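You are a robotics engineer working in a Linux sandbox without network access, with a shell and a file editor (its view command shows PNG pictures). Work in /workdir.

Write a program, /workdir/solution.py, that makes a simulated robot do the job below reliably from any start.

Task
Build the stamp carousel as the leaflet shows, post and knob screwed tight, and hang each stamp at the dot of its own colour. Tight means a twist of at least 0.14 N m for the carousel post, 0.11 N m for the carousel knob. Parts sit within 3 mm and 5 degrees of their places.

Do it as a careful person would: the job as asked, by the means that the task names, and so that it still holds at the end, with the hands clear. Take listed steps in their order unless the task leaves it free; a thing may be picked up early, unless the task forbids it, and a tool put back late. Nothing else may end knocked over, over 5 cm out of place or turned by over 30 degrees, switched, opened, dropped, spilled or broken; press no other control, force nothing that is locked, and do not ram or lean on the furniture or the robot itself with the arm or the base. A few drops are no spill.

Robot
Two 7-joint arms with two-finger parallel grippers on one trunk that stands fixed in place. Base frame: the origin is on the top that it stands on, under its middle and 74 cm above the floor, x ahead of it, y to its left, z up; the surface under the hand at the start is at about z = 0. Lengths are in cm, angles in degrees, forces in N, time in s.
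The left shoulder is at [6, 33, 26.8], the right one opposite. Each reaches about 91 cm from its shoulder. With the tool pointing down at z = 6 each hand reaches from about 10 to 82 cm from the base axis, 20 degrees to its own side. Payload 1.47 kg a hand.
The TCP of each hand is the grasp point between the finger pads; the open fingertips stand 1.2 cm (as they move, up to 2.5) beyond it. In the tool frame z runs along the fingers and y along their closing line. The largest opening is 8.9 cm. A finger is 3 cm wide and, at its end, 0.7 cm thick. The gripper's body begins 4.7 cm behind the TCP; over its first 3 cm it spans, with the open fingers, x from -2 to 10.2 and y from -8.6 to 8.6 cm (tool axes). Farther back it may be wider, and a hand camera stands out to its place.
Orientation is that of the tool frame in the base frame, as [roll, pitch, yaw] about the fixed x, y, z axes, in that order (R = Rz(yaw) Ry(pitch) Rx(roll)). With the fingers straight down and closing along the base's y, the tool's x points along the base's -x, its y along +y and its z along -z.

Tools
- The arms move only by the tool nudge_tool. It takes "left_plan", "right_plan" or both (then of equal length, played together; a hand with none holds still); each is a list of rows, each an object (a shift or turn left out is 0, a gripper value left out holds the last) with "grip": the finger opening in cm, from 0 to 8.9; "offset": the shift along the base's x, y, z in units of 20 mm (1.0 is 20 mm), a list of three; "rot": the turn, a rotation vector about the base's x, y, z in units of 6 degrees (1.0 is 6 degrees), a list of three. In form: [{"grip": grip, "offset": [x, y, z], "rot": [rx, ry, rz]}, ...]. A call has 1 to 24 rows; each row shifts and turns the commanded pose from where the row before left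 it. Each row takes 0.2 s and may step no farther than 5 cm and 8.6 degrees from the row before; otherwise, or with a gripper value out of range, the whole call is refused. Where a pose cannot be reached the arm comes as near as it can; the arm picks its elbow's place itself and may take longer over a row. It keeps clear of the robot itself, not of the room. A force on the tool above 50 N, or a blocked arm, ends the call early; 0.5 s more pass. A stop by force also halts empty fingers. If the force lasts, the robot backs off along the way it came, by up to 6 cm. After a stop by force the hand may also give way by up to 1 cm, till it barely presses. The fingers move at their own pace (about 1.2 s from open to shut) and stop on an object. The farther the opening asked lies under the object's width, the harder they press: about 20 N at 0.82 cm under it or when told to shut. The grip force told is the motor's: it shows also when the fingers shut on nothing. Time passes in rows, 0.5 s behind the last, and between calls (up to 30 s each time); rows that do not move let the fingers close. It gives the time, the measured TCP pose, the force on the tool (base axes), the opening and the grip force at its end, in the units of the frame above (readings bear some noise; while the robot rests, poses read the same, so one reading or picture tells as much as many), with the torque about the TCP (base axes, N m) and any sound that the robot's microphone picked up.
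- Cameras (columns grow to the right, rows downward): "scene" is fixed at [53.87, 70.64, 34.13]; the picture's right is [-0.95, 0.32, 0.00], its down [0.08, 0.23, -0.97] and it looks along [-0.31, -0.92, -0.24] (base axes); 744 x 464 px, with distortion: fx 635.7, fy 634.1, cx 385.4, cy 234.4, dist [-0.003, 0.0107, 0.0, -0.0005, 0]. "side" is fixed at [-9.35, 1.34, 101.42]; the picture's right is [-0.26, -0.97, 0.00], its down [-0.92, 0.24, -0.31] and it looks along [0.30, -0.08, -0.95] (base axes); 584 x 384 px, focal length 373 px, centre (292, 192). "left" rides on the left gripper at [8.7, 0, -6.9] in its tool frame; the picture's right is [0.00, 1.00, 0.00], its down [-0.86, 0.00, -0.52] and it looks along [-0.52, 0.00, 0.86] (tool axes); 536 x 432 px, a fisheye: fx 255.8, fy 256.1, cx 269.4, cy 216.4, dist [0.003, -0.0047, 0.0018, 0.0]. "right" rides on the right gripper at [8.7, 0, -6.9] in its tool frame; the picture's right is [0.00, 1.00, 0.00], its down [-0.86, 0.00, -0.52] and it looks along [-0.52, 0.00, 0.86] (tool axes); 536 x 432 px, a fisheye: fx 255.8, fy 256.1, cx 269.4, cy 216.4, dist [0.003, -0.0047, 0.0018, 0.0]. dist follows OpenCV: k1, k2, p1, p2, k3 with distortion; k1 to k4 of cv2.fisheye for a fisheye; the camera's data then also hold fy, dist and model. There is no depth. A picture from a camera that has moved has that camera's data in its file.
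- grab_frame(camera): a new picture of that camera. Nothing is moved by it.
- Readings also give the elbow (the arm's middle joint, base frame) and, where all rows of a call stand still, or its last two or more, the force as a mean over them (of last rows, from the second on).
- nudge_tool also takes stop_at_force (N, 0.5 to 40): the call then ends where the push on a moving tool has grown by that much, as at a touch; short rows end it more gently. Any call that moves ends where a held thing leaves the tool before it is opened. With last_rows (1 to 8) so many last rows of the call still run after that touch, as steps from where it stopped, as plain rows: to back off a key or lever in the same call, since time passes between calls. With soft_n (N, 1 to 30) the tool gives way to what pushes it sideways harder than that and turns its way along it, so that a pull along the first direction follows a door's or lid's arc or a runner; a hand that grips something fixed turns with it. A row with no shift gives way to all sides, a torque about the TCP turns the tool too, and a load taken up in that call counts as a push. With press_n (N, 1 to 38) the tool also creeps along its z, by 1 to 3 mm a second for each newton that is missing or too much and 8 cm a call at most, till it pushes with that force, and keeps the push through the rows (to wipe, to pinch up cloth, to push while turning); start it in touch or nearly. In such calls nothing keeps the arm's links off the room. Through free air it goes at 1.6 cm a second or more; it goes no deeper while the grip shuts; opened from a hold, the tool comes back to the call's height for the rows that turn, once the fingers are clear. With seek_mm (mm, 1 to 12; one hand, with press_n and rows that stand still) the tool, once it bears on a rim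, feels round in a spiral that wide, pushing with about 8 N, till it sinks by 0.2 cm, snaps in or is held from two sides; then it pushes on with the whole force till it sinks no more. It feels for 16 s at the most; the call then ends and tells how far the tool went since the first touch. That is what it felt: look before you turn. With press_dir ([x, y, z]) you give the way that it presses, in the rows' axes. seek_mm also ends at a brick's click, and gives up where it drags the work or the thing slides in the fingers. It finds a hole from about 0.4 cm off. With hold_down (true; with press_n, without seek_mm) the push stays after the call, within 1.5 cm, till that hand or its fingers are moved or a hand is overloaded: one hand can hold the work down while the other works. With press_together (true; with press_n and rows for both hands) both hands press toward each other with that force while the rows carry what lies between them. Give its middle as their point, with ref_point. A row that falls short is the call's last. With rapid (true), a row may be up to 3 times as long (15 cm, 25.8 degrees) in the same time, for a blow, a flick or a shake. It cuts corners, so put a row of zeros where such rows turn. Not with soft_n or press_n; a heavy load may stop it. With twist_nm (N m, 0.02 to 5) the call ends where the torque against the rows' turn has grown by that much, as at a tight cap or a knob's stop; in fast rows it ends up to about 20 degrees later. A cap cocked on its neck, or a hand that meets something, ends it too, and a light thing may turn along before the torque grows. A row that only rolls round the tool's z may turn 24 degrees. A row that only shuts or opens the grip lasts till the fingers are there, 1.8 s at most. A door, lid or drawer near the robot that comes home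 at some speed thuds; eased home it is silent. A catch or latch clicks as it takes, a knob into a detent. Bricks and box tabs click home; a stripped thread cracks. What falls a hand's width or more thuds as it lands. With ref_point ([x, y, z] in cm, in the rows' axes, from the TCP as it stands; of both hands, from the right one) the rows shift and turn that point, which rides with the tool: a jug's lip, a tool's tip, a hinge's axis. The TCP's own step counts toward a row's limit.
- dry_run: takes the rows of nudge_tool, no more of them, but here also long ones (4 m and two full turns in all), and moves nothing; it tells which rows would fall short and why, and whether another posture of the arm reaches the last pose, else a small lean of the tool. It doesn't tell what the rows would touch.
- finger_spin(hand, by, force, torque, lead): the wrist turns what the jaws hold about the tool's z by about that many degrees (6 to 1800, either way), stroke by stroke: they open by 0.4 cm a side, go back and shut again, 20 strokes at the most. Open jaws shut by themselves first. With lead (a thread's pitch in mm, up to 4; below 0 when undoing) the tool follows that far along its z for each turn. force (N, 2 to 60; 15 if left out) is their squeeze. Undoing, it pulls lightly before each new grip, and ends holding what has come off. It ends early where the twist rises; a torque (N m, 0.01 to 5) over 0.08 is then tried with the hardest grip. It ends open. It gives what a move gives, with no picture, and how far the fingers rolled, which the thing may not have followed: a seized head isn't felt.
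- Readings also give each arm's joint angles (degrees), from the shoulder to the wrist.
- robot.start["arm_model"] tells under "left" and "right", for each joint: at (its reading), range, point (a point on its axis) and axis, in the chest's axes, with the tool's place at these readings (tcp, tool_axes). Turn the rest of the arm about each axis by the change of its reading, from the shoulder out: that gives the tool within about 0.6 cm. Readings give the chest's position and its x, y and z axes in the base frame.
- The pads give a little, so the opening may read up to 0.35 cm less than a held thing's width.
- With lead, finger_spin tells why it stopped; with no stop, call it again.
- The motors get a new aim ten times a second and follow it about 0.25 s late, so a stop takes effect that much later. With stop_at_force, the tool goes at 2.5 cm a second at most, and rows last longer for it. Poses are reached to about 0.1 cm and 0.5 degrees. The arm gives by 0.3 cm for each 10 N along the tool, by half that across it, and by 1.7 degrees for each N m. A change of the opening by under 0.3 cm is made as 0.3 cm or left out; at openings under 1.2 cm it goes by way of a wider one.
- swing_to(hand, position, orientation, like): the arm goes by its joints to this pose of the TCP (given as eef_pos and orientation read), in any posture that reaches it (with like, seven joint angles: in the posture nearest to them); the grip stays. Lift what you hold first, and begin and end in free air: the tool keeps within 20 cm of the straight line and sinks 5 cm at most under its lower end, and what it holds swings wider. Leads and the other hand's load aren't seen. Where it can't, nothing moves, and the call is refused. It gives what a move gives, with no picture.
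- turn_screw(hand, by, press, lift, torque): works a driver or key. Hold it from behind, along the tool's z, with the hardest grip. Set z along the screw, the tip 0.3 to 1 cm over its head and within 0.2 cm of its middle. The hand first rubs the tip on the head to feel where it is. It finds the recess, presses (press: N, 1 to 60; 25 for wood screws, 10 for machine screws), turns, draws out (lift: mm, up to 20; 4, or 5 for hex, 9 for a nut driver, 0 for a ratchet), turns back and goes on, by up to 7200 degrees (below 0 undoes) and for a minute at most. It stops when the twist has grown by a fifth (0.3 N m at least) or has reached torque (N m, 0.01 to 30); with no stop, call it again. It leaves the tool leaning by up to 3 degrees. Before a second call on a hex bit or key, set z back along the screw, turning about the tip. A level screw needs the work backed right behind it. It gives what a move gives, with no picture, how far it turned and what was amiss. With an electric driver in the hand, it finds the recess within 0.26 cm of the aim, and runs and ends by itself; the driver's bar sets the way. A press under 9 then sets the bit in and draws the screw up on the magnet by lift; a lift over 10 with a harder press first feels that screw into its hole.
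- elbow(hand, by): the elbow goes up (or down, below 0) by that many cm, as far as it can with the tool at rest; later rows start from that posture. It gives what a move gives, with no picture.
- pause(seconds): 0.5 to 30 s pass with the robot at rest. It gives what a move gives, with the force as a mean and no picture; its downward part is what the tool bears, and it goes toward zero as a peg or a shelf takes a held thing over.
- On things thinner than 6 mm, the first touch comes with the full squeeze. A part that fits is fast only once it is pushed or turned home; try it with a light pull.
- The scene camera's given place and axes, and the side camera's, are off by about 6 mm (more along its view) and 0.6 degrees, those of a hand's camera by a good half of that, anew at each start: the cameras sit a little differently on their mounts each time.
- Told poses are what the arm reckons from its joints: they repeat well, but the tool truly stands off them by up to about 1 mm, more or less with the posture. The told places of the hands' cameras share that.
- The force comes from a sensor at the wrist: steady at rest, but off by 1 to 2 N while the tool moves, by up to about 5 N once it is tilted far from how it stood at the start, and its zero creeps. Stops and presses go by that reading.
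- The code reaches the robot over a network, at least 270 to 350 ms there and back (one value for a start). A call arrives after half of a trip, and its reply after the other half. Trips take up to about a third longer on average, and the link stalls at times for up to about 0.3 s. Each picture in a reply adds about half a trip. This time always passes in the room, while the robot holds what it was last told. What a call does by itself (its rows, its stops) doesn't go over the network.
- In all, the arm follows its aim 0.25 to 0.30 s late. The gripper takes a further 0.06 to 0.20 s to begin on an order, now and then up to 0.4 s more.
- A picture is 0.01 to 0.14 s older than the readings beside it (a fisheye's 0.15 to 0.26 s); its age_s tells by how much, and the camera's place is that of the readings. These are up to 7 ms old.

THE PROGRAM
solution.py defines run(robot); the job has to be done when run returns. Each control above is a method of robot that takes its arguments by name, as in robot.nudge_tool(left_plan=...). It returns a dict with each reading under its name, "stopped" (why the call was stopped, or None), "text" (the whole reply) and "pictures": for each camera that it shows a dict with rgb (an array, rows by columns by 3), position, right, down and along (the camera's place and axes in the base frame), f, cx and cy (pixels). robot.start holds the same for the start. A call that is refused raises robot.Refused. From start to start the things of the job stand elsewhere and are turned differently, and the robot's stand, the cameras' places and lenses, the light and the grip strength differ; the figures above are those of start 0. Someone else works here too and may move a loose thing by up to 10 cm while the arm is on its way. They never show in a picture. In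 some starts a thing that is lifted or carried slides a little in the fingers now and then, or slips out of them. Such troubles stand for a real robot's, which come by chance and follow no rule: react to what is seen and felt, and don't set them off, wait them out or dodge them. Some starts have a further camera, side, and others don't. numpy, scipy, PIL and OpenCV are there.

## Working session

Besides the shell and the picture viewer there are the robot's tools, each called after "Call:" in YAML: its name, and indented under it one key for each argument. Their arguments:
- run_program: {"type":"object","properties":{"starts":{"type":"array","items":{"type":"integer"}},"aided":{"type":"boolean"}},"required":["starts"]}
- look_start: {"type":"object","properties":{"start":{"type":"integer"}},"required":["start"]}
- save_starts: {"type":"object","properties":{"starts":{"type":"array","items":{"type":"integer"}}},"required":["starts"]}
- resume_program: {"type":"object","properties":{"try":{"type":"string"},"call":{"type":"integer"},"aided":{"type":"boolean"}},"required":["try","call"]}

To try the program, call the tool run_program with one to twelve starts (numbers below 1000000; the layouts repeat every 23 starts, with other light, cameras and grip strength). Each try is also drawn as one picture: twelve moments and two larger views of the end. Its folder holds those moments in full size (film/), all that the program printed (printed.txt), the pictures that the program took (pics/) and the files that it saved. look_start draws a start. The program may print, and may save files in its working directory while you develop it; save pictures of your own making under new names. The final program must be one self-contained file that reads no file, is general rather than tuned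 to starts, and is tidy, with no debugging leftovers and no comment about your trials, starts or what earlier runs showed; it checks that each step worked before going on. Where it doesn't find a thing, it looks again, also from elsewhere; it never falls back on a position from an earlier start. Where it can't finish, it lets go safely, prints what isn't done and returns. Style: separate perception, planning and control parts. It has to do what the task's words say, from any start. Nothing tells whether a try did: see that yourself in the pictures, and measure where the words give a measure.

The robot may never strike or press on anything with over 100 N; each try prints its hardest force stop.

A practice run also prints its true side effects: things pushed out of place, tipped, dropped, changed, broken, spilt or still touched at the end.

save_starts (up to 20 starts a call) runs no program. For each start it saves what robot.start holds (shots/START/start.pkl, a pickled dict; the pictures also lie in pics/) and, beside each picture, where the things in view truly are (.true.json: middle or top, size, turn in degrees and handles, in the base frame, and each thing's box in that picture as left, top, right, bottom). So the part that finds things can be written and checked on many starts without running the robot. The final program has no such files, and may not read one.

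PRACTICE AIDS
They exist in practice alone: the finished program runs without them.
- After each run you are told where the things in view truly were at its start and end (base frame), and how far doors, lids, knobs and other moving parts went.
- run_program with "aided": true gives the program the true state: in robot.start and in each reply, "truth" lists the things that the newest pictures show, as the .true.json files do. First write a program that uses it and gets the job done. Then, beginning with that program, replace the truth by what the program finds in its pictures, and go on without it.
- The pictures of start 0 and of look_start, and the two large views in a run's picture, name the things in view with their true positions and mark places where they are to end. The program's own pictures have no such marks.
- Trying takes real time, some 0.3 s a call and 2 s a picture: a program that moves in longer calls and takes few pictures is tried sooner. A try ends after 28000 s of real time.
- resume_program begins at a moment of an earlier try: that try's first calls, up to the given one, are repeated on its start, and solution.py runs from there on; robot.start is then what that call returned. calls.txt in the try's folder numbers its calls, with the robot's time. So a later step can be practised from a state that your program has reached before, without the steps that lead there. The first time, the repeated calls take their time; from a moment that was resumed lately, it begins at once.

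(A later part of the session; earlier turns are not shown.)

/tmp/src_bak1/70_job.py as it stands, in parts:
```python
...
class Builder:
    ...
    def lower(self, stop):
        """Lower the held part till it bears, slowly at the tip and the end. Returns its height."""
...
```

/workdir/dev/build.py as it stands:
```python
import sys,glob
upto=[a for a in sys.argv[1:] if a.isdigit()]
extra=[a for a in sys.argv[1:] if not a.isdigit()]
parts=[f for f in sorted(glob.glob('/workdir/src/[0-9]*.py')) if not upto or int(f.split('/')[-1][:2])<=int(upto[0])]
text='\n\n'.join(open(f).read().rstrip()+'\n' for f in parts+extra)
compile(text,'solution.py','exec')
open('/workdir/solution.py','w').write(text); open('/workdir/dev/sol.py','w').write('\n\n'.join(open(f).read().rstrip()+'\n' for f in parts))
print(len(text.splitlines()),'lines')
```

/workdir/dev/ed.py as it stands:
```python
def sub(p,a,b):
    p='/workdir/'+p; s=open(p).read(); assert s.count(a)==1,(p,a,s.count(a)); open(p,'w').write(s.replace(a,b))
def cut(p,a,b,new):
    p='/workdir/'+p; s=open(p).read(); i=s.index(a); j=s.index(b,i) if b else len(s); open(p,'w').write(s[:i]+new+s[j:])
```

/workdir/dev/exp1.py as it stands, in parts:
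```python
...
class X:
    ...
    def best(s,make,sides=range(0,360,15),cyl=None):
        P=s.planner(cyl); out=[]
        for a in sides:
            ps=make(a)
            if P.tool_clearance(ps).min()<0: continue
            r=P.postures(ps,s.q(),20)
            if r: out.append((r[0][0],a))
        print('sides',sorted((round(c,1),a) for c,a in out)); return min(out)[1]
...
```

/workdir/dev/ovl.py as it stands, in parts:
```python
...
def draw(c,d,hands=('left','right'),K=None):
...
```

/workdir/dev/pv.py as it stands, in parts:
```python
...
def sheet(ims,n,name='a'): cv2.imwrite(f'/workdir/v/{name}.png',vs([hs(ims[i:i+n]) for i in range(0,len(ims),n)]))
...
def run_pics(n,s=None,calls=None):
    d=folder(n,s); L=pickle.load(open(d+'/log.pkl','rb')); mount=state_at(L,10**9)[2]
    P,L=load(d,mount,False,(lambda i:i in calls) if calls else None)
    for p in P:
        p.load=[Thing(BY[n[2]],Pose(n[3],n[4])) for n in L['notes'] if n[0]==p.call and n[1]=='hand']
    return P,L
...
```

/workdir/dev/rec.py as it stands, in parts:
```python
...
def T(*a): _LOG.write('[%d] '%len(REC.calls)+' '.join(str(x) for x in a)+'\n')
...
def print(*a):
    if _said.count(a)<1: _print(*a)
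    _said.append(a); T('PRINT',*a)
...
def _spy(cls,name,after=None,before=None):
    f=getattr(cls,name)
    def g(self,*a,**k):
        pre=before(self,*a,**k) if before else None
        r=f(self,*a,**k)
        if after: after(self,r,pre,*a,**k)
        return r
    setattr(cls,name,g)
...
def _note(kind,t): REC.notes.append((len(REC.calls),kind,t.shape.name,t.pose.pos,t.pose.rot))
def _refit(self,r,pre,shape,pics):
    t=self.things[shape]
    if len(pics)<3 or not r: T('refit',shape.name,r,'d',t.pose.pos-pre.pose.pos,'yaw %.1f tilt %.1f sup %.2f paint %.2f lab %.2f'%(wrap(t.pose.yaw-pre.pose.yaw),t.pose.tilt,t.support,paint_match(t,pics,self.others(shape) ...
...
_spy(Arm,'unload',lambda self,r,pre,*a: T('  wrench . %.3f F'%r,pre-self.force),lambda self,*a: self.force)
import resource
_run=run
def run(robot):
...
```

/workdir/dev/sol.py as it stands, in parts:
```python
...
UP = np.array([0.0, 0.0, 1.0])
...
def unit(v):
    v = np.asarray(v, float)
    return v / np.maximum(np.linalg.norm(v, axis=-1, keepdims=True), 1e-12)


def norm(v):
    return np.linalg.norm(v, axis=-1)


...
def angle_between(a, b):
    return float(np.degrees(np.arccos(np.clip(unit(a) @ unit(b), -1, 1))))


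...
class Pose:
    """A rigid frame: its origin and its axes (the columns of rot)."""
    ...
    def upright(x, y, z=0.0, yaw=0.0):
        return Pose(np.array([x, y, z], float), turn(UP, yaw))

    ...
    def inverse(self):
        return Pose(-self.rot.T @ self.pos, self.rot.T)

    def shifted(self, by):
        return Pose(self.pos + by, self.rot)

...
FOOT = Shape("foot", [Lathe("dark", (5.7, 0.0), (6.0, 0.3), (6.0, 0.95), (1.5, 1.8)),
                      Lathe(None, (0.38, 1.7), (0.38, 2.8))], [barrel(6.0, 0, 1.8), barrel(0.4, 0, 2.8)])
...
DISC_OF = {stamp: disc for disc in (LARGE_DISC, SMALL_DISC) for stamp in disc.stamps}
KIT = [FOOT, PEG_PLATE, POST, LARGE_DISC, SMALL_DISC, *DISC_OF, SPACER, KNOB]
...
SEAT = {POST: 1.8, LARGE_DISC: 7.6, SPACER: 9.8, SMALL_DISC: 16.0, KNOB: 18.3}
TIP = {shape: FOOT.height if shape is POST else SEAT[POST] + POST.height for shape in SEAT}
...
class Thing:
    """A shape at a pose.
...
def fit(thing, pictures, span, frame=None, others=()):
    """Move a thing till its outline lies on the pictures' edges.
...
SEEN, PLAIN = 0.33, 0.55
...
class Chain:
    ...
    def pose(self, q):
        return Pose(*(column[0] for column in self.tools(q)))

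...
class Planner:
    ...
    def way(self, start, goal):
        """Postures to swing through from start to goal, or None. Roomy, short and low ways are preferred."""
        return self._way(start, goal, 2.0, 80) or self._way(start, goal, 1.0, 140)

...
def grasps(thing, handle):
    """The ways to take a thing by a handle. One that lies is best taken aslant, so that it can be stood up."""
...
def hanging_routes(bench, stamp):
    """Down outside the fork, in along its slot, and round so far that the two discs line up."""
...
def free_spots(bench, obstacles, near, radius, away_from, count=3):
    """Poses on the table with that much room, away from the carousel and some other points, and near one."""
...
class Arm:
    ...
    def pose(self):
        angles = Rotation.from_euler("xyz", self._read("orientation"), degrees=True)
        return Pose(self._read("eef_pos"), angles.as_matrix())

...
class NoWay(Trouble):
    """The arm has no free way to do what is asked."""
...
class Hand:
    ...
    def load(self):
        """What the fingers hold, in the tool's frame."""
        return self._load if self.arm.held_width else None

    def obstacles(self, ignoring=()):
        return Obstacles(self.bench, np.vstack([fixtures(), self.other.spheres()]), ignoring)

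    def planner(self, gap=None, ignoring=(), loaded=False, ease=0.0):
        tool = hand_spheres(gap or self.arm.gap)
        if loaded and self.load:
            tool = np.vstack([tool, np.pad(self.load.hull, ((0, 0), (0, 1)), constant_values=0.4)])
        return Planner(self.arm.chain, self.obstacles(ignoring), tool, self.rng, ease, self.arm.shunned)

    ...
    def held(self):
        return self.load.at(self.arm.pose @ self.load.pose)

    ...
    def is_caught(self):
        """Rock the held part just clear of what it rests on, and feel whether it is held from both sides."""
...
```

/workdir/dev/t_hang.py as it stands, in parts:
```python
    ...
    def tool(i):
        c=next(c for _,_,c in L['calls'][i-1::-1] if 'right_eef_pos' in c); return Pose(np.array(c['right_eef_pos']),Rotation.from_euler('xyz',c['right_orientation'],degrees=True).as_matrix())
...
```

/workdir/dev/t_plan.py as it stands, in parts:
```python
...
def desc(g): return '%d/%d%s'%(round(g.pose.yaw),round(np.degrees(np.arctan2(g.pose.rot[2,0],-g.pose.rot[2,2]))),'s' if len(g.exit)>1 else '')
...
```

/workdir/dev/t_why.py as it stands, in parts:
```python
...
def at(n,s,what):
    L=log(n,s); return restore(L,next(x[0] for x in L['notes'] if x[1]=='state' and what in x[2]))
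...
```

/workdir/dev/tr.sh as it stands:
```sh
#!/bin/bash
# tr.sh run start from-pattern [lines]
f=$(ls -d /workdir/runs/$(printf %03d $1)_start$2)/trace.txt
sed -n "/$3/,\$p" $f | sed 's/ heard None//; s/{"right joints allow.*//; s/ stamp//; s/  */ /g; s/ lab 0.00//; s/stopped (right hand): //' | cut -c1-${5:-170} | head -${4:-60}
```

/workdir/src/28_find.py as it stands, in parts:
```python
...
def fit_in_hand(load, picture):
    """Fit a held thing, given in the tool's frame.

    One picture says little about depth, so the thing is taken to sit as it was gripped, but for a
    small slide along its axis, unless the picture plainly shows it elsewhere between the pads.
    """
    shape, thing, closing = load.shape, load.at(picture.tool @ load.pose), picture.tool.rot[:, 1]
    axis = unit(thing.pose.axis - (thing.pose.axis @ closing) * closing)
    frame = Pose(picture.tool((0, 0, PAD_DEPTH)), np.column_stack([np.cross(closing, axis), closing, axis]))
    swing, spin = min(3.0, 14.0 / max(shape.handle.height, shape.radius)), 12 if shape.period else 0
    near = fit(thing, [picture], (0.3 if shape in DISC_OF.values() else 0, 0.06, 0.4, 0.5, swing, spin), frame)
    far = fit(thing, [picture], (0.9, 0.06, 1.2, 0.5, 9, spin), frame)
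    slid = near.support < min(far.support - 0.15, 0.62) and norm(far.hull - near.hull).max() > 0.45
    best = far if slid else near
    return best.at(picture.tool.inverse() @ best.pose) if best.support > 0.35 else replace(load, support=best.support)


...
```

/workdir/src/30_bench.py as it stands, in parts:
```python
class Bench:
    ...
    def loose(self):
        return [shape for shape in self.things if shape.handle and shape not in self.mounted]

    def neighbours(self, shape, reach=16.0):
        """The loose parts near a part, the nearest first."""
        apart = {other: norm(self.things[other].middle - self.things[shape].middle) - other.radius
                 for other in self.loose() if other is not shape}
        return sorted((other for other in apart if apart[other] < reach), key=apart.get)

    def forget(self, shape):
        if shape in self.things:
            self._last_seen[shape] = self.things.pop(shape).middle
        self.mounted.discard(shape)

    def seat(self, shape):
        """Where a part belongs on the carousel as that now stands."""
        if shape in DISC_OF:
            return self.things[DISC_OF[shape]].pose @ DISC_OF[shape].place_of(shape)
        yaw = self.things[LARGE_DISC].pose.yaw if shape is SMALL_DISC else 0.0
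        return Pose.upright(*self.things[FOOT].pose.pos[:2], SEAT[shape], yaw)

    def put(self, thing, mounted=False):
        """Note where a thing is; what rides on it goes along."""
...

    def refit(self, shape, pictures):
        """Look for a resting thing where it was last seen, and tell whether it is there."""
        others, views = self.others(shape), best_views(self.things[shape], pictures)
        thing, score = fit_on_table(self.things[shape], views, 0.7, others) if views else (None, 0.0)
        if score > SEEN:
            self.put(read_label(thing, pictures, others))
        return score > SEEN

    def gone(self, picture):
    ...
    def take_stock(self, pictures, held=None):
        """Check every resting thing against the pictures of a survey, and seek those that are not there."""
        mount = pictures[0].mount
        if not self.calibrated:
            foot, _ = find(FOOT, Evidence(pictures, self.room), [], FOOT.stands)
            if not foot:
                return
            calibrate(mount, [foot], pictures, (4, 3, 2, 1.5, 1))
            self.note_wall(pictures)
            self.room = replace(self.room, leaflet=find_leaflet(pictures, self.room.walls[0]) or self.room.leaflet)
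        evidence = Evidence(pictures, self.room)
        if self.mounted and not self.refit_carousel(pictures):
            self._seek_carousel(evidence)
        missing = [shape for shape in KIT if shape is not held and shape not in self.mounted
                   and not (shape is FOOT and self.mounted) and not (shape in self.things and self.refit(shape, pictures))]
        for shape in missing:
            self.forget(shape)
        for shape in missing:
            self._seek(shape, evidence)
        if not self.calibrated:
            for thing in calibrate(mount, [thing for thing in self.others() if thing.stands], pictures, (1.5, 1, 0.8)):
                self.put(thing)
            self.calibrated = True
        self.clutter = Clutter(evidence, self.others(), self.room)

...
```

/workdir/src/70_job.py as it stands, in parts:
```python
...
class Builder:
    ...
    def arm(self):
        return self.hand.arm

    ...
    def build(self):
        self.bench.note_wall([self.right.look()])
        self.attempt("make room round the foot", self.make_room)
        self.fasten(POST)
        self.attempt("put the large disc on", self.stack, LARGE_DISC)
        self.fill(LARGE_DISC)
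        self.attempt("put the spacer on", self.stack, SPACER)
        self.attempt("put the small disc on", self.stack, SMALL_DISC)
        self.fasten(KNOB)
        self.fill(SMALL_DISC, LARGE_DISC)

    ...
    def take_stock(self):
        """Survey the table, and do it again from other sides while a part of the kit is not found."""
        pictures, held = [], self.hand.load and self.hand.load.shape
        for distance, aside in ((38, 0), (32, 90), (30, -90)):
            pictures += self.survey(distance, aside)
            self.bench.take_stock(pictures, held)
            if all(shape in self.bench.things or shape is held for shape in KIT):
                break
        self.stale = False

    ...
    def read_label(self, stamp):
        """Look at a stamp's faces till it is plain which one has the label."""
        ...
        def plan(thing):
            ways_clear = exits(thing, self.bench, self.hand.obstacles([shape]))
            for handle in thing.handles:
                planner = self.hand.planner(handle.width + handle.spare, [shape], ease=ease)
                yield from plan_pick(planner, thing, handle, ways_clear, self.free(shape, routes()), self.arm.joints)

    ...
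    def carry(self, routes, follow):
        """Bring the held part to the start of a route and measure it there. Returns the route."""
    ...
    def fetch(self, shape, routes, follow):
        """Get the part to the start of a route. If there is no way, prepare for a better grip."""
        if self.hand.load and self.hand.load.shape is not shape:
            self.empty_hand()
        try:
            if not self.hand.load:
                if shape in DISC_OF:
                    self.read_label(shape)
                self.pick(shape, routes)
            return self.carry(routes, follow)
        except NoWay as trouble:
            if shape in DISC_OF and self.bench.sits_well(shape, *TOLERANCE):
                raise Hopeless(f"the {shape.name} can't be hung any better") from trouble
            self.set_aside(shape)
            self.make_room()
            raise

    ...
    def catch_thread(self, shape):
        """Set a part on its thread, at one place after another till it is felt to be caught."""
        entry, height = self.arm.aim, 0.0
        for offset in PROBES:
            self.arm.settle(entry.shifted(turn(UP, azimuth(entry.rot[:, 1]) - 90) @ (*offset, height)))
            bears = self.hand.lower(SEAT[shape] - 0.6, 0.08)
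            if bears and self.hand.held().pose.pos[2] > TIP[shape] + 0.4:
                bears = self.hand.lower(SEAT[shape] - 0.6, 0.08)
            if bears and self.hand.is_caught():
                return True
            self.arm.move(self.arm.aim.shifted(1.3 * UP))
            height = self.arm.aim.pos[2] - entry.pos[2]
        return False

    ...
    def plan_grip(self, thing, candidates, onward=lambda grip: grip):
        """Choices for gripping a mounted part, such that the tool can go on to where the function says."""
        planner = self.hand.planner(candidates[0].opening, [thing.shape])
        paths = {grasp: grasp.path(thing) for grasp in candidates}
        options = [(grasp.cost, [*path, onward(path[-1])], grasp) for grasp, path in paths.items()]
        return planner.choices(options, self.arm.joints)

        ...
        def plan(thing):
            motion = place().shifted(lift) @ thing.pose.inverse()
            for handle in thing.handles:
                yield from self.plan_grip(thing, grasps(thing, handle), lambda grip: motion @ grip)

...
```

```bash
cd /workdir/dev; cat > e.py <<'E'
from ed import *
sub('src/30_bench.py','''    def refit(self, shape, pictures):''','''    def refit(self, shape, pictures, needed=SEEN):''')
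sub('src/30_bench.py','''        if score > SEEN:
            self.put(read_label(thing, pictures, others))
        return score > SEEN
''','''        if score > needed:
            self.put(read_label(thing, pictures, others))
        return score > needed
''')
cut('src/30_bench.py','        missing = [shape for shape in KIT','        for shape in missing:\n            self.forget','''        elsewhere = {held, FOOT, *self.mounted} if self.mounted else {held}
        missing = [shape for shape in KIT
                   if shape not in elsewhere and not (shape in self.things and self.refit(shape, pictures, 0.45))]
''')
sub('src/30_bench.py','''    def neighbours(self''','''    def is_complete(self, held):
        """Whether all parts are accounted for, and the loose ones were seen clearly."""
        return set(KIT) <= {held, *self.things} and all(self.things[shape].support > 0.45 for shape in self.loose())

    def neighbours(self''')
sub('src/70_job.py','if all(shape in self.bench.things or shape is held for shape in KIT):','if self.bench.is_complete(held):')
sub('dev/rec.py','def _refit(self,r,pre,shape,pics):','def _refit(self,r,pre,shape,pics,*a):')
E
python3 e.py; cd ..;python3 dev/build.py dev/rec.py; cd dev; cat > t_str.py <<'E'
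from t_why import *
for a in sys.argv[1:]:
    n,s=map(int,a.split('/')); b=at(n,s,'take the hand'); B=b.bench; out=[]; t0=time.time()
    for k,sh in enumerate(DISC_OF):
        keep=B.things[sh]; t=Thing(sh,B.seat(sh)@Pose.upright(.3,0,0,15*(-1)**k)); motion=hanging_routes(B,sh)[0][-1].shifted(.4*UP)@t.pose.inverse(); r='NO'
        for h in t.handles:
            ch=b.plan_grip(t,grasps(t,h),lambda g:motion@g)
            if ch: r=desc(ch[0][2])+('t' if h.spare<1 else '')+('' if b.hand.planner(4).way(b.arm.joints,ch[0][1]) else 'NOWAY'); break
        B.forget(sh); sp=free_spots(B,b.hand.obstacles(),keep.middle*(1,1,0),2.5,()); ok=''
        if k<8:
          for spot in sp[:8:2]:
            B.things[sh]=Thing(sh,spot); ok+='+' if plan(b,sh,hanging_routes(B,sh),b.arm.joints) else '-'
        B.things[sh]=keep; B.mounted.add(sh); out.append('%.0f:%s %s'%(B.seat(sh).yaw,r,ok))
    print(a,B.things[FOOT].pose.pos[:2].round(),'%.0fs'%(time.time()-t0),' | '.join(out),flush=True)
E
timeout 560 python3 t_str.py 35/24 35/30 35/34 35/40 34/25 & timeout 560 python3 t_str.py 35/42 35/43 35/44 34/26 34/27; wait
```

```text
2584 lines
35/24 [31. -4.] 74s -122:NO ---- | -77:0/-40 ---- | -32:0/-40 +--- | 13:0/-40 ---- | 58:0/-40 +++- | 103:0/-40 ---- | 148:180/40 ++++ | -167:180/40 ---- | -122:0/0  | -32:0/0  | 58:0/0  | 148:180/0 
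35/42 [ 32. -25.] 80s -82:0/-40 +--- | -37:0/-40 ---- | 8:0/-40 ---- | 53:0/-40 ---- | 98:0/-40 ++-- | 143:165/40 ---- | -172:NO ---- | -127:NO ---- | -82:0/0  | 8:0/0  | 98:180/0  | -172:180/0 
35/30 [ 31. -25.] 73s -123:NO ---- | -78:0/-40 ---- | -33:0/-40 ++++ | 12:0/-40 ---- | 57:0/-20 -++- | 102:0/-40 ---- | 147:NO ++-- | -168:NO ---- | -123:0/0  | -33:0/0  | 57:180/0  | 147:180/0 
35/43 [ 34. -29.] 72s -104:0/-40 ++-+ | -59:0/-40 ---- | -14:0/-40 ++++ | 31:0/-40 ---- | 76:0/-40 +++- | 121:0/-40 ---- | 166:NO ---- | -149:NO ---- | -103:0/0  | -13:0/0  | 77:180/0  | 167:180/0 
35/34 [ 29. -32.] 69s -162:NO ---- | -117:15/-55 ---- | -72:0/-40 ++++ | -27:0/-40 ---- | 18:0/-40 ++++ | 63:0/-40 ---- | 108:0/-40 +++- | 153:NO ---- | -162:180/0  | -72:0/0  | 18:0/0  | 108:180/0 
35/44 [ 38. -40.] 68s -89:0/-40 +-++ | -44:0/-40 ---- | 1:0/-40 ++++ | 46:0/-40 ---- | 91:0/-40 ++++ | 136:-15/-55 ---- | -179:NO ---- | -134:0/-40 ---- | -89:0/0  | 1:0/0  | 91:180/0  | -179:180/0 
34/26 [ 34. -25.] 74s -125:NO ---- | -80:0/-40 ---- | -35:NO ++++ | 10:0/-40 ---- | 55:0/-55 --+- | 100:0/-40 ---- | 145:165/40 +++- | -170:NO ---- | -125:0/0  | -35:0/0  | 55:180/0  | 145:180/0 
35/40 [ 36. -16.] 81s -83:0/-40 ---- | -38:0/-40 ---- | 7:0/-40 ---- | 52:0/-40 ---- | 97:0/-40 +++- | 142:180/40 ---- | -173:NO ---- | -128:NO ---- | -84:0/0  | 6:0/0  | 96:180/0  | -174:180/0 
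34/25 [33. -4.] 66s -104:180/40 +--+ | -59:0/-40 ---- | -14:180/40 +--+ | 31:0/-40 ---- | 76:0/-40 ++++ | 121:0/-40 ---- | 166:180/40 ++++ | -149:NO ---- | -104:0/0  | -14:0/0  | 76:180/0  | 166:180/0 
34/27 [ 37. -21.] 71s 134:180/40 ++-- | 179:-30/-55 ---- | -136:NO ---- | -91:0/-40 ---- | -46:0/-40 ---- | -1:0/-40 ---- | 44:NO ---- | 89:0/-40 ---- | 133:180/0  | -137:180/0  | -47:0/0  | 43:0/0 
```

```bash
cd /workdir; sed -i 's/self.fill(SMALL_DISC, LARGE_DISC)/self.fill(LARGE_DISC, SMALL_DISC)/' src/70_job.py; dev/tr.sh 35 34 "put the post on" 48 150; dev/tr.sh 35 43 "screw the knob" 12 330; grep -h -A3 "screw the knob" runs/03[345]*/trace.txt | grep finger_spin | sed 's/heard.*fingers rolled.://; s/.*finger_spin//' | cut -c1-100 | sort | uniq -c | sort -rn | head -40 | awk '{print $NF, $(NF-1), $8,$9,$10,$11,$12}' | head -0
```

```text
[62] ===== put the post on cpu 43 clock 165.3
[67] refit post True d [0.02 0.03 0. ] yaw 0.0 tilt 0.0 sup 0.75 paint 0.56
[67] take post [ 45.78 -29.8 1.2 ] y-0.0 t0.0 side -75 lean 0 w 1.0 exit 1
[74] inhand post d [ 0. 0.02 -0.07] [-0.14 0.84 0. ] sup 0.44
[74] refit foot True d [ 0.03 0.06 -0. ] yaw 0.0 tilt 0.0 sup 0.92 paint 1.08
[81] ~ nudge_tool stopped in row 18 (right hand): the force on the tool changed by as mu [28.7, -32.86, 17.29] [-0.7, 0.1, 0.8] {}
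[81] lower 2.16 xy [-0.14 0.04] F [-0.7 0.1 0.8]
[82] ~ nudge_tool stopped in row 4 (right hand): the force on the tool changed by as muc [28.61, -32.81, 17.28] [0.3, 0.1, 0.2] {}
[82] lower 2.15 xy [-0.16 0.1 ] F [0.3 0.1 0.2]
[88] caught False [[-0.1, -0.6, -1.5], [-0.5, 0.0, -1.1]]
[94] ~ nudge_tool stopped in row 8 (right hand): the force on the tool changed by as muc [28.77, -32.58, 17.28] [-0.2, 0.3, 0.4] {}
[94] lower 2.15 xy [-0. 0.33] F [-0.2 0.3 0.4]
[95] ~ nudge_tool stopped in row 4 (right hand): the force on the tool changed by as muc [28.77, -32.56, 17.28] [-0.3, 0.1, 0.7] {}
[95] lower 2.15 xy [-0.03 0.35] F [-0.3 0.1 0.7]
[101] caught False [[-0.2, 0.0, -1.2], [-0.2, 0.3, -1.3]]
[105] ~ nudge_tool stopped in row 9 (right hand): the force on the tool changed by as muc [28.77, -33.07, 18.28] [0.0, 0.3, 0.4] {}
[105] lower 3.15 xy [-0.03 -0.16] F [0. 0.3 0.4]
[106] ~ nudge_tool stopped in row 4 (right hand): the force on the tool changed by as muc [28.8, -33.07, 18.28] [0.0, 0.4, 0.4] {}
[106] lower 3.15 xy [ 0. -0.16] F [0. 0.4 0.4]
[112] caught False [[0.0, 0.3, -0.7], [-0.6, 0.0, -1.2]]
[118] ~ nudge_tool stopped in row 16 (right hand): the force on the tool changed by as mu [28.62, -32.89, 17.26] [-1.1, -0.1, 0.1] {}
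[118] lower 2.13 xy [-0.2 0.03] F [-1.1 -0.1 0.1]
[119] ~ nudge_tool stopped in row 4 (right hand): the force on the tool changed by as muc [28.63, -32.89, 17.26] [-1.2, 0.0, 0.3] {}
[119] lower 2.13 xy [-0.19 0.03] F [-1.2 0. 0.3]
[125] caught False [[-0.5, 0.2, -1.3], [-1.2, 0.8, -1.4]]
[129] ~ nudge_tool stopped in row 7 (right hand): the force on the tool changed by as muc [29.01, -32.88, 17.26] [-0.7, 0.0, 0.7] {}
[129] lower 2.13 xy [0.21 0.03] F [-0.7 0. 0.7]
[130] ~ nudge_tool stopped in row 5 (right hand): the force on the tool changed by as muc [29.0, -32.87, 17.26] [-0.6, 0.2, 0.7] {}
[130] lower 2.13 xy [0.2 0.04] F [-0.6 0.2 0.7]
[136] caught False [[-0.5, 0.1, -0.9], [-0.5, 0.0, -1.4]]
[140] ~ nudge_tool stopped in row 8 (right hand): the force on the tool changed by as muc [28.88, -32.32, 17.26] [-0.6, 0.0, 0.1] {}
[140] lower 2.13 xy [0.08 0.59] F [-0.6 0. 0.1]
[141] ~ nudge_tool stopped in row 4 (right hand): the force on the tool changed by as muc [28.89, -32.32, 17.26] [-0.7, -0.1, 0.2] {}
[141] lower 2.13 xy [0.07 0.6 ] F [-0.7 -0.1 0.2]
[147] caught False [[-0.5, -0.4, -1.5], [-0.8, -0.1, -1.6]]
[152] ~ nudge_tool stopped in row 8 (right hand): the force on the tool changed by as muc [28.77, -33.35, 18.26] [-0.3, 0.1, 0.2] {}
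[152] lower 3.13 xy [-0.03 -0.44] F [-0.3 0.1 0.2]
[153] ~ nudge_tool stopped in row 5 (right hand): the force on the tool changed by as muc [28.75, -33.34, 18.26] [-0.2, 0.0, 0.4] {}
[153] lower 3.13 xy [-0.05 -0.43] F [-0.2 0. 0.4]
[159] caught False [[-0.2, -0.4, -1.3], [-0.5, 0.0, -1.2]]
[163] ~ nudge_tool stopped in row 16 (right hand): the force on the tool changed by as mu [28.65, -32.58, 17.25] [-0.4, -0.2, 0.5] {}
[163] lower 2.12 xy [-0.15 0.33] F [-0.4 -0.2 0.5]
[164] ~ nudge_tool stopped in row 5 (right hand): the force on the tool changed by as muc [28.64, -32.57, 17.25] [-0.3, -0.3, 0.3] {}
[164] lower 2.12 xy [-0.16 0.34] F [-0.3 -0.3 0.3]
[170] caught False [[-0.3, -0.2, -1.4], [-0.6, -0.3, -1.4]]
[175] ~ nudge_tool stopped in row 9 (right hand): the force on the tool changed by as muc [28.91, -33.14, 18.26] [-0.5, -0.4, 0.1] {}
[175] lower 3.13 xy [ 0.11 -0.23] F [-0.5 -0.4 0.1]
[176] ~ nudge_tool stopped in row 5 (right hand): the force on the tool changed by as muc [28.89, -33.13, 18.26] [-0.1, -0.1, 0.6] {}
[403] ===== screw the knob tight cpu 79 clock 928.2
[408] refit small disc True d [-0.08 0.05 -0.09] yaw 0.1 tilt 0.4 sup 0.72 paint 1.01
[412] SPINTEXT 39 / right_finger_force: 0.0 / right_joint angles: [-69.6, -76.7, 51.8, 146.4, 50.4, 98.7, -15.5] / right_elbow: [0.2, -5.48, 36.71] / chest position: [-0.01, -0.01, 26.8] / chest axes: [[1.0, 0.0, 0.0], [0.0, 1.0, 0.0], [0.0, 0.0, 1.0]] / fingers rolled: 693.0 / strokes: 5
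[412] ~ finger_spin [33.66, -29.21, 21.65] [-0.1, 1.4, -0.3] {'fingers rolled': 693.0, 'strokes': 5}
[413] SPINTEXT 4.39 / right_finger_force: 0.1 / right_joint angles: [2.7, -37.0, 4.3, 151.5, 2.9, 66.8, -25.1] / right_elbow: [-7.49, -33.2, 53.31] / chest position: [-0.01, -0.01, 26.8] / chest axes: [[1.0, 0.0, 0.0], [0.0, 1.0, 0.0], [0.0, 0.0, 1.0]] / fingers rolled: 848.0 / strokes: 6
[413] ~ finger_spin [33.77, -29.27, 21.33] [0.3, 1.0, -0.3] {'fingers rolled': 848.0, 'strokes': 6}
[414] ~ finger_spin the twist at the wrist rose to the torque asked for [33.71, -29.34, 21.07] [0.3, 1.3, -0.3] {'fingers rolled': 635.0, 'strokes': 6}
[414] ===== inspect the discs cpu 79 clock 1165.4
[434] mounted red True rel [-0.08 -0.01 0.01] [-0.04 -0.24 0.08] sup 0.66 paint 0.85
[434] mounted green True rel [-0.03 -0.03 0.02] [-0.15 -0.49 -0.27] sup 0.60 paint 0.80
[434] mounted purple True rel [-0.07 -0.02 0.04] [-0.06 0.11 -1.93] sup 0.66 paint 0.93
[434] mounted orange True rel [-0.01 -0. -0.01] [ 0.29 -0.19 -0.25] sup 0.70 paint 0.84
```

```bash
cd /workdir; dev/tr.sh 35 34 "post does not go down" 22 150;  grep -h "inhand" runs/03[345]*/trace.txt | sed 's/[a-z]* stamp/stamp/; s/ disc/disc/' | awk '{print $3, $NF}' | python3 -c "
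import sys,collections,numpy as np
D=collections.defaultdict(list)
for l in sys.stdin: a,b=l.split(); D[a].append(float(b))
for k,v in D.items(): print(k,len(v),np.sort(v)[:14],np.median(v))"; cd dev; cat > t2.py <<'E'
from t_why import *
L=log(35,34); C=[n[0] for n in L['notes'] if n[1]=='hand' and n[2]=='post']; P,L=run_pics(35,34,C)
sheet([draw(p,p.load,[],2,300,p.load[0].middle,text=p.call) for p in P if not setattr(p,'l',0)],4)
for p in P: print(p.call,p.load[0].middle,p.load[0].pose.tilt,[(t['centre'],t['tilt']) for t in L['calls'][p.call-1][2]['truth'] if 'post' in t['name']])
E
python3 t2.py
```

```text
[232] PRINT Trying to put the post on: the post does not go down to its seat.
[237] inhand post d [0.2 0.01 1.45] [-0.4 -7.66 0. ] sup 0.73
[237] refit foot True d [-0.03 0.01 -0. ] yaw 0.0 tilt 0.0 sup 0.94 paint 1.08
[242] ~ nudge_tool stopped in row 4 (right hand): the force on the tool changed by as muc [28.88, -32.51, 17.82] [-0.7, -3.2, -2.2] {}
[242] lower 1.29 xy [-0.01 -0.24] F [-0.7 -3.2 -2.2]
[248] caught False [[0.1, -3.5, -2.0], [-1.1, -4.0, -1.4]]
[251] ~ nudge_tool stopped in row 15 (right hand): the force on the tool changed by as mu [28.88, -32.12, 18.36] [-0.3, -0.1, 0.2] {}
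[251] lower 1.82 xy [0.05 0.2 ] F [-0.3 -0.1 0.2]
[252] ~ nudge_tool stopped in row 5 (right hand): the force on the tool changed by as muc [28.92, -32.11, 18.36] [-0.4, 0.0, 0.3] {}
[252] lower 1.82 xy [0.06 0.21] F [-0.4 0. 0.3]
[258] caught False [[-0.7, 0.0, -1.4], [-0.5, 0.0, -1.5]]
[262] ~ nudge_tool stopped in row 22 (right hand): the force on the tool changed by as mu [28.88, -32.62, 18.32] [-0.1, 0.2, 0.5] {}
[262] lower 1.78 xy [ 0.03 -0.27] F [-0.1 0.2 0.5]
[263] ~ nudge_tool stopped in row 4 (right hand): the force on the tool changed by as muc [28.86, -32.6, 18.32] [-0.3, -0.2, 0.4] {}
[263] lower 1.78 xy [ 0. -0.28] F [-0.3 -0.2 0.4]
[269] caught False [[-0.5, 0.0, -1.0], [-0.5, -0.2, -1.5]]
[275] ~ nudge_tool stopped in row 3 (right hand): the force on the tool changed by as muc [28.82, -32.28, 17.86] [1.8, -0.1, -0.5] {}
[275] lower 1.32 xy [-0.04 0.04] F [ 1.8 -0.1 -0.5]
[281] caught True [[3.3, 1.6, -1.6], [-0.6, 2.2, -3.3]]
[281] release post off [-0.04 0.04 1.36] F [ 1.6 -0.8 -3.5]
[282] ===== screw the post tight cpu 46 clock 508.0
[286] refit foot True d [-0. 0.62 -0. ] yaw 0.0 tilt 0.0 sup 0.95 paint 1.08
stamp 524 [0.45 0.47 0.47 0.48 0.48 0.48 0.48 0.49 0.49 0.5  0.5  0.5  0.5  0.5 ] 0.65
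spacer 35 [0.76 0.81 0.83 0.85 0.88 0.88 0.89 0.89 0.9  0.9  0.9  0.91 0.91 0.91] 0.92
post 30 [0.44 0.59 0.59 0.61 0.62 0.62 0.65 0.65 0.68 0.68 0.68 0.68 0.7  0.7 ] 0.7
largedisc 34 [0.49 0.52 0.53 0.55 0.56 0.57 0.59 0.59 0.6  0.6  0.6  0.6  0.61 0.61] 0.635
smalldisc 26 [0.63 0.66 0.69 0.71 0.72 0.72 0.74 0.74 0.74 0.74 0.75 0.75 0.76 0.76] 0.76
knob 32 [0.51 0.62 0.63 0.64 0.65 0.65 0.66 0.67 0.67 0.68 0.68 0.72 0.72 0.74] 0.755
74 [ 29.28 -26.5   14.71] 0.7764203501119451 []
237 [ 29.38 -26.25  13.23] 7.422928383660666 []
```

View /workdir/v/a.png

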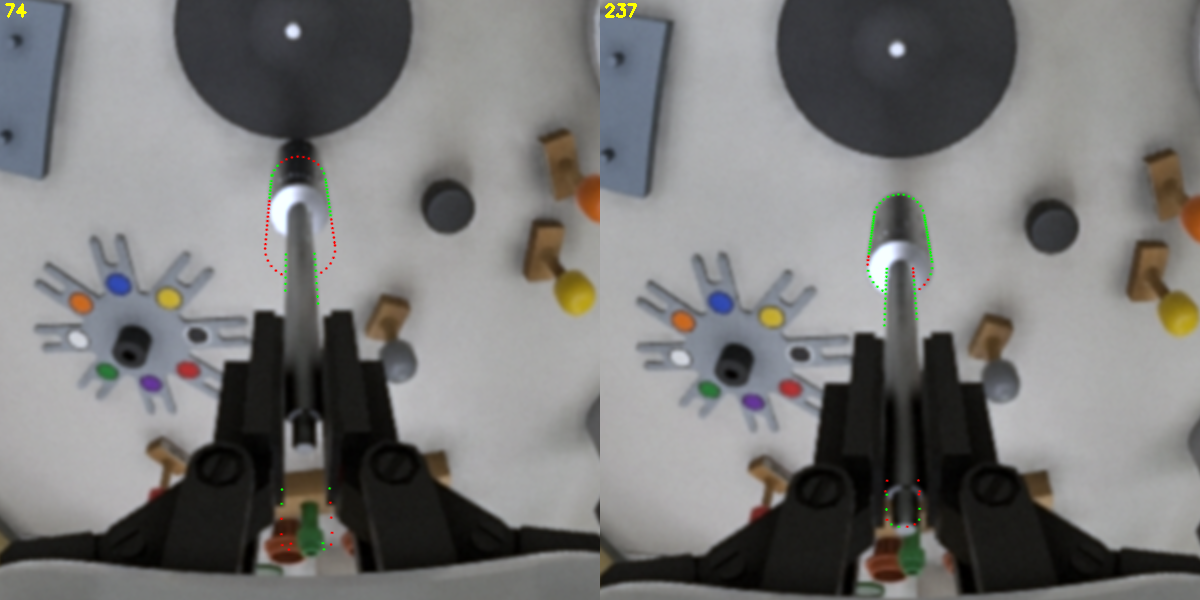

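```bash
cd /workdir; for f in runs/03[345]*/trace.txt; do awk '/=====/{w=$5} /lower/{h=$3} /caught/{printf "%s:%s%s ", substr(w,1,1),h,substr($3,1,1)}' $f | cut -c1-80; done | tr '\n' '|'; cd dev; cat > e.py <<'E'
from ed import *
sub('src/28_find.py','''    far = fit(thing, [picture], (0.9, 0.06, 1.2, 0.5, 9, spin), frame)
''','''    down = unit(closing[2] * closing - UP)
    far = max((fit(thing.at(thing.pose.shifted(sag * down)), [picture], (0.9, 0.06, 1.0, 0.5, 9, spin), frame)
               for sag in (0.0, 1.0, 2.0, 3.0) if sag < shape.height - shape.handle.height + 1),
              key=lambda other: other.support)
''')
sub('src/70_job.py','''            if bears and self.hand.is_caught():
''','''            if self.hand.held().pose.pos[2] > TIP[shape] + 0.8:
                break
            if bears and self.hand.is_caught():
''')
E
python3 e.py; cd ..; python3 dev/build.py dev/rec.py; cd dev; cat > t_hand.py <<'E'
from t_why import *
for a in sys.argv[1:]:
    n,s=map(int,a.split('/')); L=log(n,s); N=[x for x in L['notes'] if x[1]=='hand']; P,L=run_pics(n,s,[x[0] for x in N]); out=[]
    for p in P:
        t=p.load[0]; p.load=[]; l=t.at(p.tool.inverse()@t.pose); f=fit_in_hand(l,p); d=norm(f.hull-l.hull).max()
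        if d>.3: out.append('%d %s moved %.1f tilt %.1f sup %.2f'%(p.call,t.shape.name,d,angle_between(f.pose.axis,l.pose.axis),f.support))
        for up in (.8,1.6):
            g=fit_in_hand(f.at(p.tool.inverse()@(p.tool@f.pose).shifted(up*UP)),p); d=norm(f.hull-g.hull).max()
            if d>.35: out.append('(%d %s %.1f: %.1f %.2f/%.2f)'%(p.call,t.shape.name[:5],up,d,g.support,f.support))
    print(a,len(P),*out,flush=True)
E
python3 t_hand.py 35/34 35/24 35/30 & python3 t_hand.py 35/40 35/42 35/44; wait
```

```text
p:0.56T k:0.55T |p:0.59T k:0.70T |p:0.58T k:0.88F k:0.99F k:1.05F k:1.00F k:0.83T |p:0.75T k:0.63T |p:0.61T k:0.76F k:0.90F k:0.85F k:0.56T |p:0.56T k:0.62T |p:0.64T k:0.78F k:0.58T |p:0.69T k:0.69T |p:0.61T k:0.70T |p:0.61T k:0.93F k:0.94F k:0.95F k:0.95F k:0.94F k:0.66T |p:0.69T k:1.14F k:1.14F k:1.13F k:0.93T |p:0.46T k:0.63T |p:0.60T k:0.65T |p:0.67T k:0.68T |p:0.59T k:0.90F k:0.98F k:0.73T |p:0.61T k:0.65T |p:0.64T k:0.63T |p:0.63T k:0.65T |p:0.59T |p:0.60T k:0.61T |p:0.57T k:0.94F k:0.95F k:0.64T |p:2.15F p:2.15F p:3.15F p:2.13F p:2.13F p:2.13F p:3.13F p:2.12F p:3.13F p:2.14F |p:0.60T k:0.69T |p:0.58T k:0.59T |p:0.65T |p:0.61T k:0.64T |p:0.62T k:0.68T |p:0.59T k:0.65T |p:0.58T |2589 lines
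35/40 21 (42 post 0.8: 0.4 0.55/0.59) (206 black 0.8: 0.4 0.64/0.57) (206 black 1.6: 0.4 0.64/0.57) (323 space 0.8: 0.4 0.66/0.94) (435 teal  0.8: 0.4 0.49/0.67)
35/34 22 74 post moved 3.5 tilt 1.6 sup 0.72 (74 post 0.8: 0.6 0.68/0.72) (237 post 0.8: 0.4 0.70/0.74) (376 blue  0.8: 0.6 0.56/0.65) (550 space 0.8: 0.4 0.55/0.92) (690 teal  0.8: 0.4 0.50/0.64) (690 teal  1.6: 0.4 0.73/0.64) (736 brown 0.8: 0.8 0.31/0.63)
35/42 23 (75 post 1.6: 0.5 0.77/0.75) (270 orang 1.6: 0.4 0.60/0.54) (315 red s 0.8: 0.6 0.65/0.55) (315 red s 1.6: 0.7 0.66/0.55) (354 yello 0.8: 0.5 0.67/0.59) (354 yello 1.6: 0.5 0.68/0.59) (541 grey  1.6: 0.4 0.74/0.71)
35/24 23 (61 post 1.6: 1.2 0.69/0.76) (204 white 0.8: 0.5 0.52/0.50) (214 white 1.6: 0.8 0.59/0.49) (284 red s 0.8: 0.5 0.68/0.62) (284 red s 1.6: 0.6 0.68/0.62) (302 green 1.6: 0.4 0.71/0.68) (363 space 0.8: 0.4 0.63/0.90) (532 pink  1.6: 0.4 0.73/0.67)
35/44 23 (168 blue  0.8: 0.6 0.68/0.59) (168 blue  1.6: 0.5 0.68/0.59) (247 black 0.8: 0.4 0.74/0.66) (247 black 1.6: 0.4 0.74/0.66) (332 yello 0.8: 0.4 0.60/0.55) (332 yello 1.6: 0.4 0.60/0.55) (426 blue  1.6: 0.5 0.80/0.72) (442 blue  0.8: 0.7 0.56/0.50) (442 blue  1.6: 0.6 0.56/0.50)
35/30 25 (60 post 1.6: 1.2 0.59/0.66) (156 blue  1.6: 0.4 0.70/0.68) (178 purpl 1.6: 0.4 0.74/0.68) (198 white 0.8: 0.4 0.64/0.59) (198 white 1.6: 0.4 0.63/0.59) (259 black 0.8: 0.5 0.79/0.65) (259 black 1.6: 0.5 0.79/0.65) (299 red s 1.6: 0.4 0.75/0.72) (419 space 0.8: 0.6 0.87/0.77) (419 space 1.6: 0.5 0.87/0.77) (577 teal  1.6: 0.4 0.77/0.72) (580 teal  0.8: 0.4 0.52/0.63) (580 teal  1.6: 0.6 0.75/0.63) (666 brown 0.8: 0.4 0.87/0.67) (666 brown 1.6: 0.4 0.86/0.67) (680 brown 0.8: 0.6 0.68/0.63) (680 brown 1.6: 0.7 0.72/0.63)
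```

```bash
cd /workdir; grep -H "inhand" runs/03[2345]*/trace.txt | python3 -c "
import sys,re,numpy as np
for l in sys.stdin:
    a=re.findall(r'\[([^\]]*)\]',l); d=np.array(a[1].split(),float); r=np.array(a[2].split(),float)
    if np.linalg.norm(d)>.33: print(re.sub(r' +',' ',l.strip().replace('runs/0','').replace('_start','/').replace('/trace.txt:','')))
"
```

```text
32/11[272] inhand white stamp d [ 0.42 -0.03 -0.12] [ 0.49 -11.57 0.36] sup 0.58
32/11[1270] inhand blue stamp d [ 0.56 0.09 -0.07] [ 0.02 -11.88 8.94] sup 0.35
32/15[206] inhand blue stamp d [0.28 0.04 0.48] [-0.2 7.47 5.77] sup 0.71
32/15[556] inhand blue stamp d [ 0.2 -0.02 -0.5 ] [-3.34 3.41 2.14] sup 0.81
32/15[771] inhand purple stamp d [ 0.41 -0.02 -0.53] [0.34 3.09 0.15] sup 0.81
32/17[426] inhand white stamp d [ 1.18 -0.02 -0.05] [-0.37 8.19 -3.84] sup 0.50
32/17[429] inhand white stamp d [-0.75 0. 0.02] [ 0.73 13.05 2.04] sup 0.67
32/17[706] inhand purple stamp d [ 0.52 0.03 -0.26] [-0.7 -9.28 -9.13] sup 0.57
32/17[876] inhand white stamp d [ 0.04 -0.1 0.35] [ 0.43 12.44 2.07] sup 0.62
32/19[130] inhand large disc d [-0.34 0.08 0.18] [-1.51 0.61 1.4 ] sup 0.70
32/19[431] inhand small disc d [-0.01 0.02 0.33] [-0.05 0.3 -7.67] sup 0.72
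33/7[439] inhand knob d [-0.22 0.01 0.39] [0.01 3.32 0.01] sup 0.72
34/26[420] inhand knob d [-0.42 -0. 0.36] [-0.05 -1.35 0.04] sup 0.68
35/30[108] inhand large disc d [-0.46 -0.03 0.24] [ 4.92 1.63 -5.62] sup 0.60
35/34[237] inhand post d [0.2 0.01 1.45] [-0.4 -7.66 0. ] sup 0.73
```

```bash
cd /workdir/dev; cat > e.py <<'E'
from ed import *
cut('src/28_find.py','    near = fit(thing, [picture], (0.3','    slid = near','''    snug, wide = (0.3 * (shape in DISC_OF.values()), 0.06, 0.4, 0.5, swing, spin), (0.9, 0.06, 1.2, 0.5, 9, spin)
    sags = np.arange(0, min(shape.height - shape.handle.height + 0.8, 3.5), 0.6)[:, None] * unit(closing[2] * closing - UP)
    near, *lower = (fit(thing.at(thing.pose.shifted(sag)), [picture], snug, frame) for sag in sags)
    sunk = max(near, *lower, key=lambda other: other.support)
    far = max(sunk, *(fit(other, [picture], wide, frame) for other in (thing, sunk)),
              key=lambda other: other.support + 0.12 * (other is sunk))
''')
sub('src/28_find.py','min(far.support - 0.15, 0.62)','min(far.support - 0.15, 0.7)')
sub('src/70_job.py','''            if self.hand.held().pose.pos[2] > TIP[shape] + 0.8:
                break
''','')
sub('src/70_job.py','''            bears = self.hand.lower(SEAT[shape] - 0.6, 0.08)
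            if bears and self.hand.held().pose.pos[2] > TIP[shape] + 0.4:
                bears = self.hand.lower(SEAT[shape] - 0.6, 0.08)
''','''            bears = self.hand.lower(SEAT[shape] - 0.8, 0.08)
            if bears and self.hand.held().pose.pos[2] > TIP[shape] + 0.4:
                bears = self.hand.lower(SEAT[shape] - 0.8, 0.08)
''')
E
python3 e.py; cd ..; python3 dev/build.py dev/rec.py; cd dev; python3 t_hand.py 35/34 35/24 35/30 32/15 & python3 t_hand.py 35/40 35/42 35/44 32/17; wait
```

```text
2588 lines
35/40 21 (42 post 0.8: 0.4 0.55/0.59) (323 space 0.8: 0.4 0.66/0.94) (435 teal  0.8: 0.4 0.49/0.67)
35/34 22 74 post moved 2.9 tilt 0.7 sup 0.67 (74 post 0.8: 0.8 0.59/0.67) (74 post 1.6: 0.6 0.72/0.67) (237 post 0.8: 0.4 0.70/0.74) (376 blue  0.8: 0.6 0.56/0.65) (550 space 0.8: 0.4 0.55/0.92) (690 teal  0.8: 0.4 0.50/0.64) (736 brown 0.8: 0.8 0.31/0.63)
35/42 23 (315 red s 0.8: 0.5 0.49/0.55) (395 space 0.8: 0.4 0.35/0.82)
35/24 23 (61 post 1.6: 1.2 0.69/0.76) (214 white 0.8: 0.8 0.61/0.49) (214 white 1.6: 0.8 0.61/0.49) (263 orang 0.8: 0.4 0.53/0.71) (363 space 0.8: 0.4 0.63/0.90)
35/44 23 (442 blue  1.6: 1.3 0.36/0.50)
35/30 25 (60 post 1.6: 1.2 0.59/0.66) (259 black 0.8: 0.5 0.79/0.65) (259 black 1.6: 0.5 0.79/0.65) (580 teal  0.8: 0.4 0.52/0.63) (666 brown 1.6: 0.6 0.81/0.67)
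32/15 38 (73 space 0.8: 0.4 0.62/0.94) (89 post 1.6: 1.2 0.62/0.75) (290 purpl 0.8: 1.0 0.37/0.33) (290 purpl 1.6: 1.6 0.18/0.33) (304 purpl 0.8: 0.4 0.82/0.72) (304 purpl 1.6: 0.7 0.72/0.72) (346 purpl 1.6: 0.5 0.74/0.76) (398 black 0.8: 0.4 0.51/0.64) (416 orang 0.8: 0.8 0.31/0.64) (638 purpl 0.8: 0.4 0.83/0.71) (638 purpl 1.6: 0.7 0.72/0.71) (652 purpl 0.8: 0.4 0.82/0.71) (652 purpl 1.6: 0.4 0.82/0.71) (666 purpl 1.6: 0.5 0.75/0.73) (680 purpl 1.6: 0.4 0.82/0.72) (694 purpl 1.6: 0.5 0.77/0.75) (722 purpl 1.6: 0.5 0.75/0.76) (757 purpl 0.8: 0.4 0.83/0.72) (757 purpl 1.6: 0.5 0.77/0.72) (842 red s 0.8: 0.5 0.69/0.70) (842 red s 1.6: 0.5 0.48/0.70)
32/17 101 (42 post 0.8: 0.5 0.58/0.62) (369 purpl 0.8: 0.5 0.48/0.69) (390 purpl 0.8: 0.4 0.52/0.63) (423 white 0.8: 0.8 0.25/0.32) (423 white 1.6: 1.6 0.21/0.32) 426 white stamp moved 1.2 tilt 12.1 sup 0.66 (432 white 0.8: 0.7 0.52/0.62) (435 white 0.8: 0.9 0.70/0.55) (435 white 1.6: 0.9 0.70/0.55) (438 white 0.8: 0.7 0.48/0.62) (444 white 0.8: 0.8 0.73/0.62) (444 white 1.6: 0.8 0.73/0.62) (447 white 0.8: 0.5 0.48/0.65) (496 green 0.8: 0.8 0.19/0.30) (496 green 1.6: 1.6 0.15/0.30) (499 green 0.8: 0.8 0.19/0.34) (499 green 1.6: 1.6 0.20/0.34) (504 green 0.8: 0.8 0.14/0.27) (504 green 1.6: 1.6 0.27/0.27) (507 green 0.8: 0.8 0.19/0.27) (507 green 1.6: 1.6 0.31/0.27) (510 green 0.8: 0.8 0.17/0.23) (510 green 1.6: 1.6 0.27/0.23) (513 green 0.8: 0.8 0.33/0.32) (513 green 1.6: 1.6 0.15/0.32) (516 green 0.8: 0.8 0.18/0.24) (516 green 1.6: 1.6 0.13/0.24) (519 green 0.8: 0.8 0.20/0.30) (519 green 1.6: 1.6 0.30/0.30) (522 green 0.8: 0.8 0.30/0.30) (522 green 1.6: 1.6 0.30/0.30) (525 green 0.8: 0.8 0.14/0.28) (525 green 1.6: 1.6 0.28/0.28) (528 green 0.8: 0.8 0.31/0.30) (528 green 1.6: 1.6 0.30/0.30) (532 green 0.8: 0.8 0.23/0.35) (532 green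 1.6: 1.6 0.32/0.35) (539 green 0.8: 0.8 0.20/0.25) (539 green 1.6: 2.6 0.42/0.25) (622 green 0.8: 0.4 0.47/0.64) (706 purpl 0.8: 0.8 0.74/0.61) (706 purpl 1.6: 0.9 0.75/0.61) (944 black 0.8: 1.0 0.43/0.60) (944 black 1.6: 1.6 0.45/0.60) (958 black 0.8: 0.8 0.22/0.57) 1022 orange stamp moved 2.4 tilt 1.6 sup 0.41 (1155 red s 0.8: 0.4 0.51/0.73) (1164 red s 0.8: 0.4 0.51/0.62)
```

```bash
cd /workdir/dev; cat > e.py <<'E'
from ed import *
sub('src/70_job.py','''            return self.carry(routes, follow)
        except NoWay''','''            route = self.carry(routes, follow)
            if self.hand.load.support < SEEN:
                raise NoWay(f"the {shape.name} sits oddly in the fingers")
            return route
        except NoWay''')
sub('src/28_find.py','if best.support > 0.35 else','if best.support > SEEN else')
sub('dev/rec.py',"import resource\n","_spy(Builder,'straighten',lambda self,r,pre,s: T('straightened',s.name,r))\nimport resource\n")
E
python3 e.py; cd ..; python3 dev/build.py dev/rec.py
```

```text
2592 lines
```

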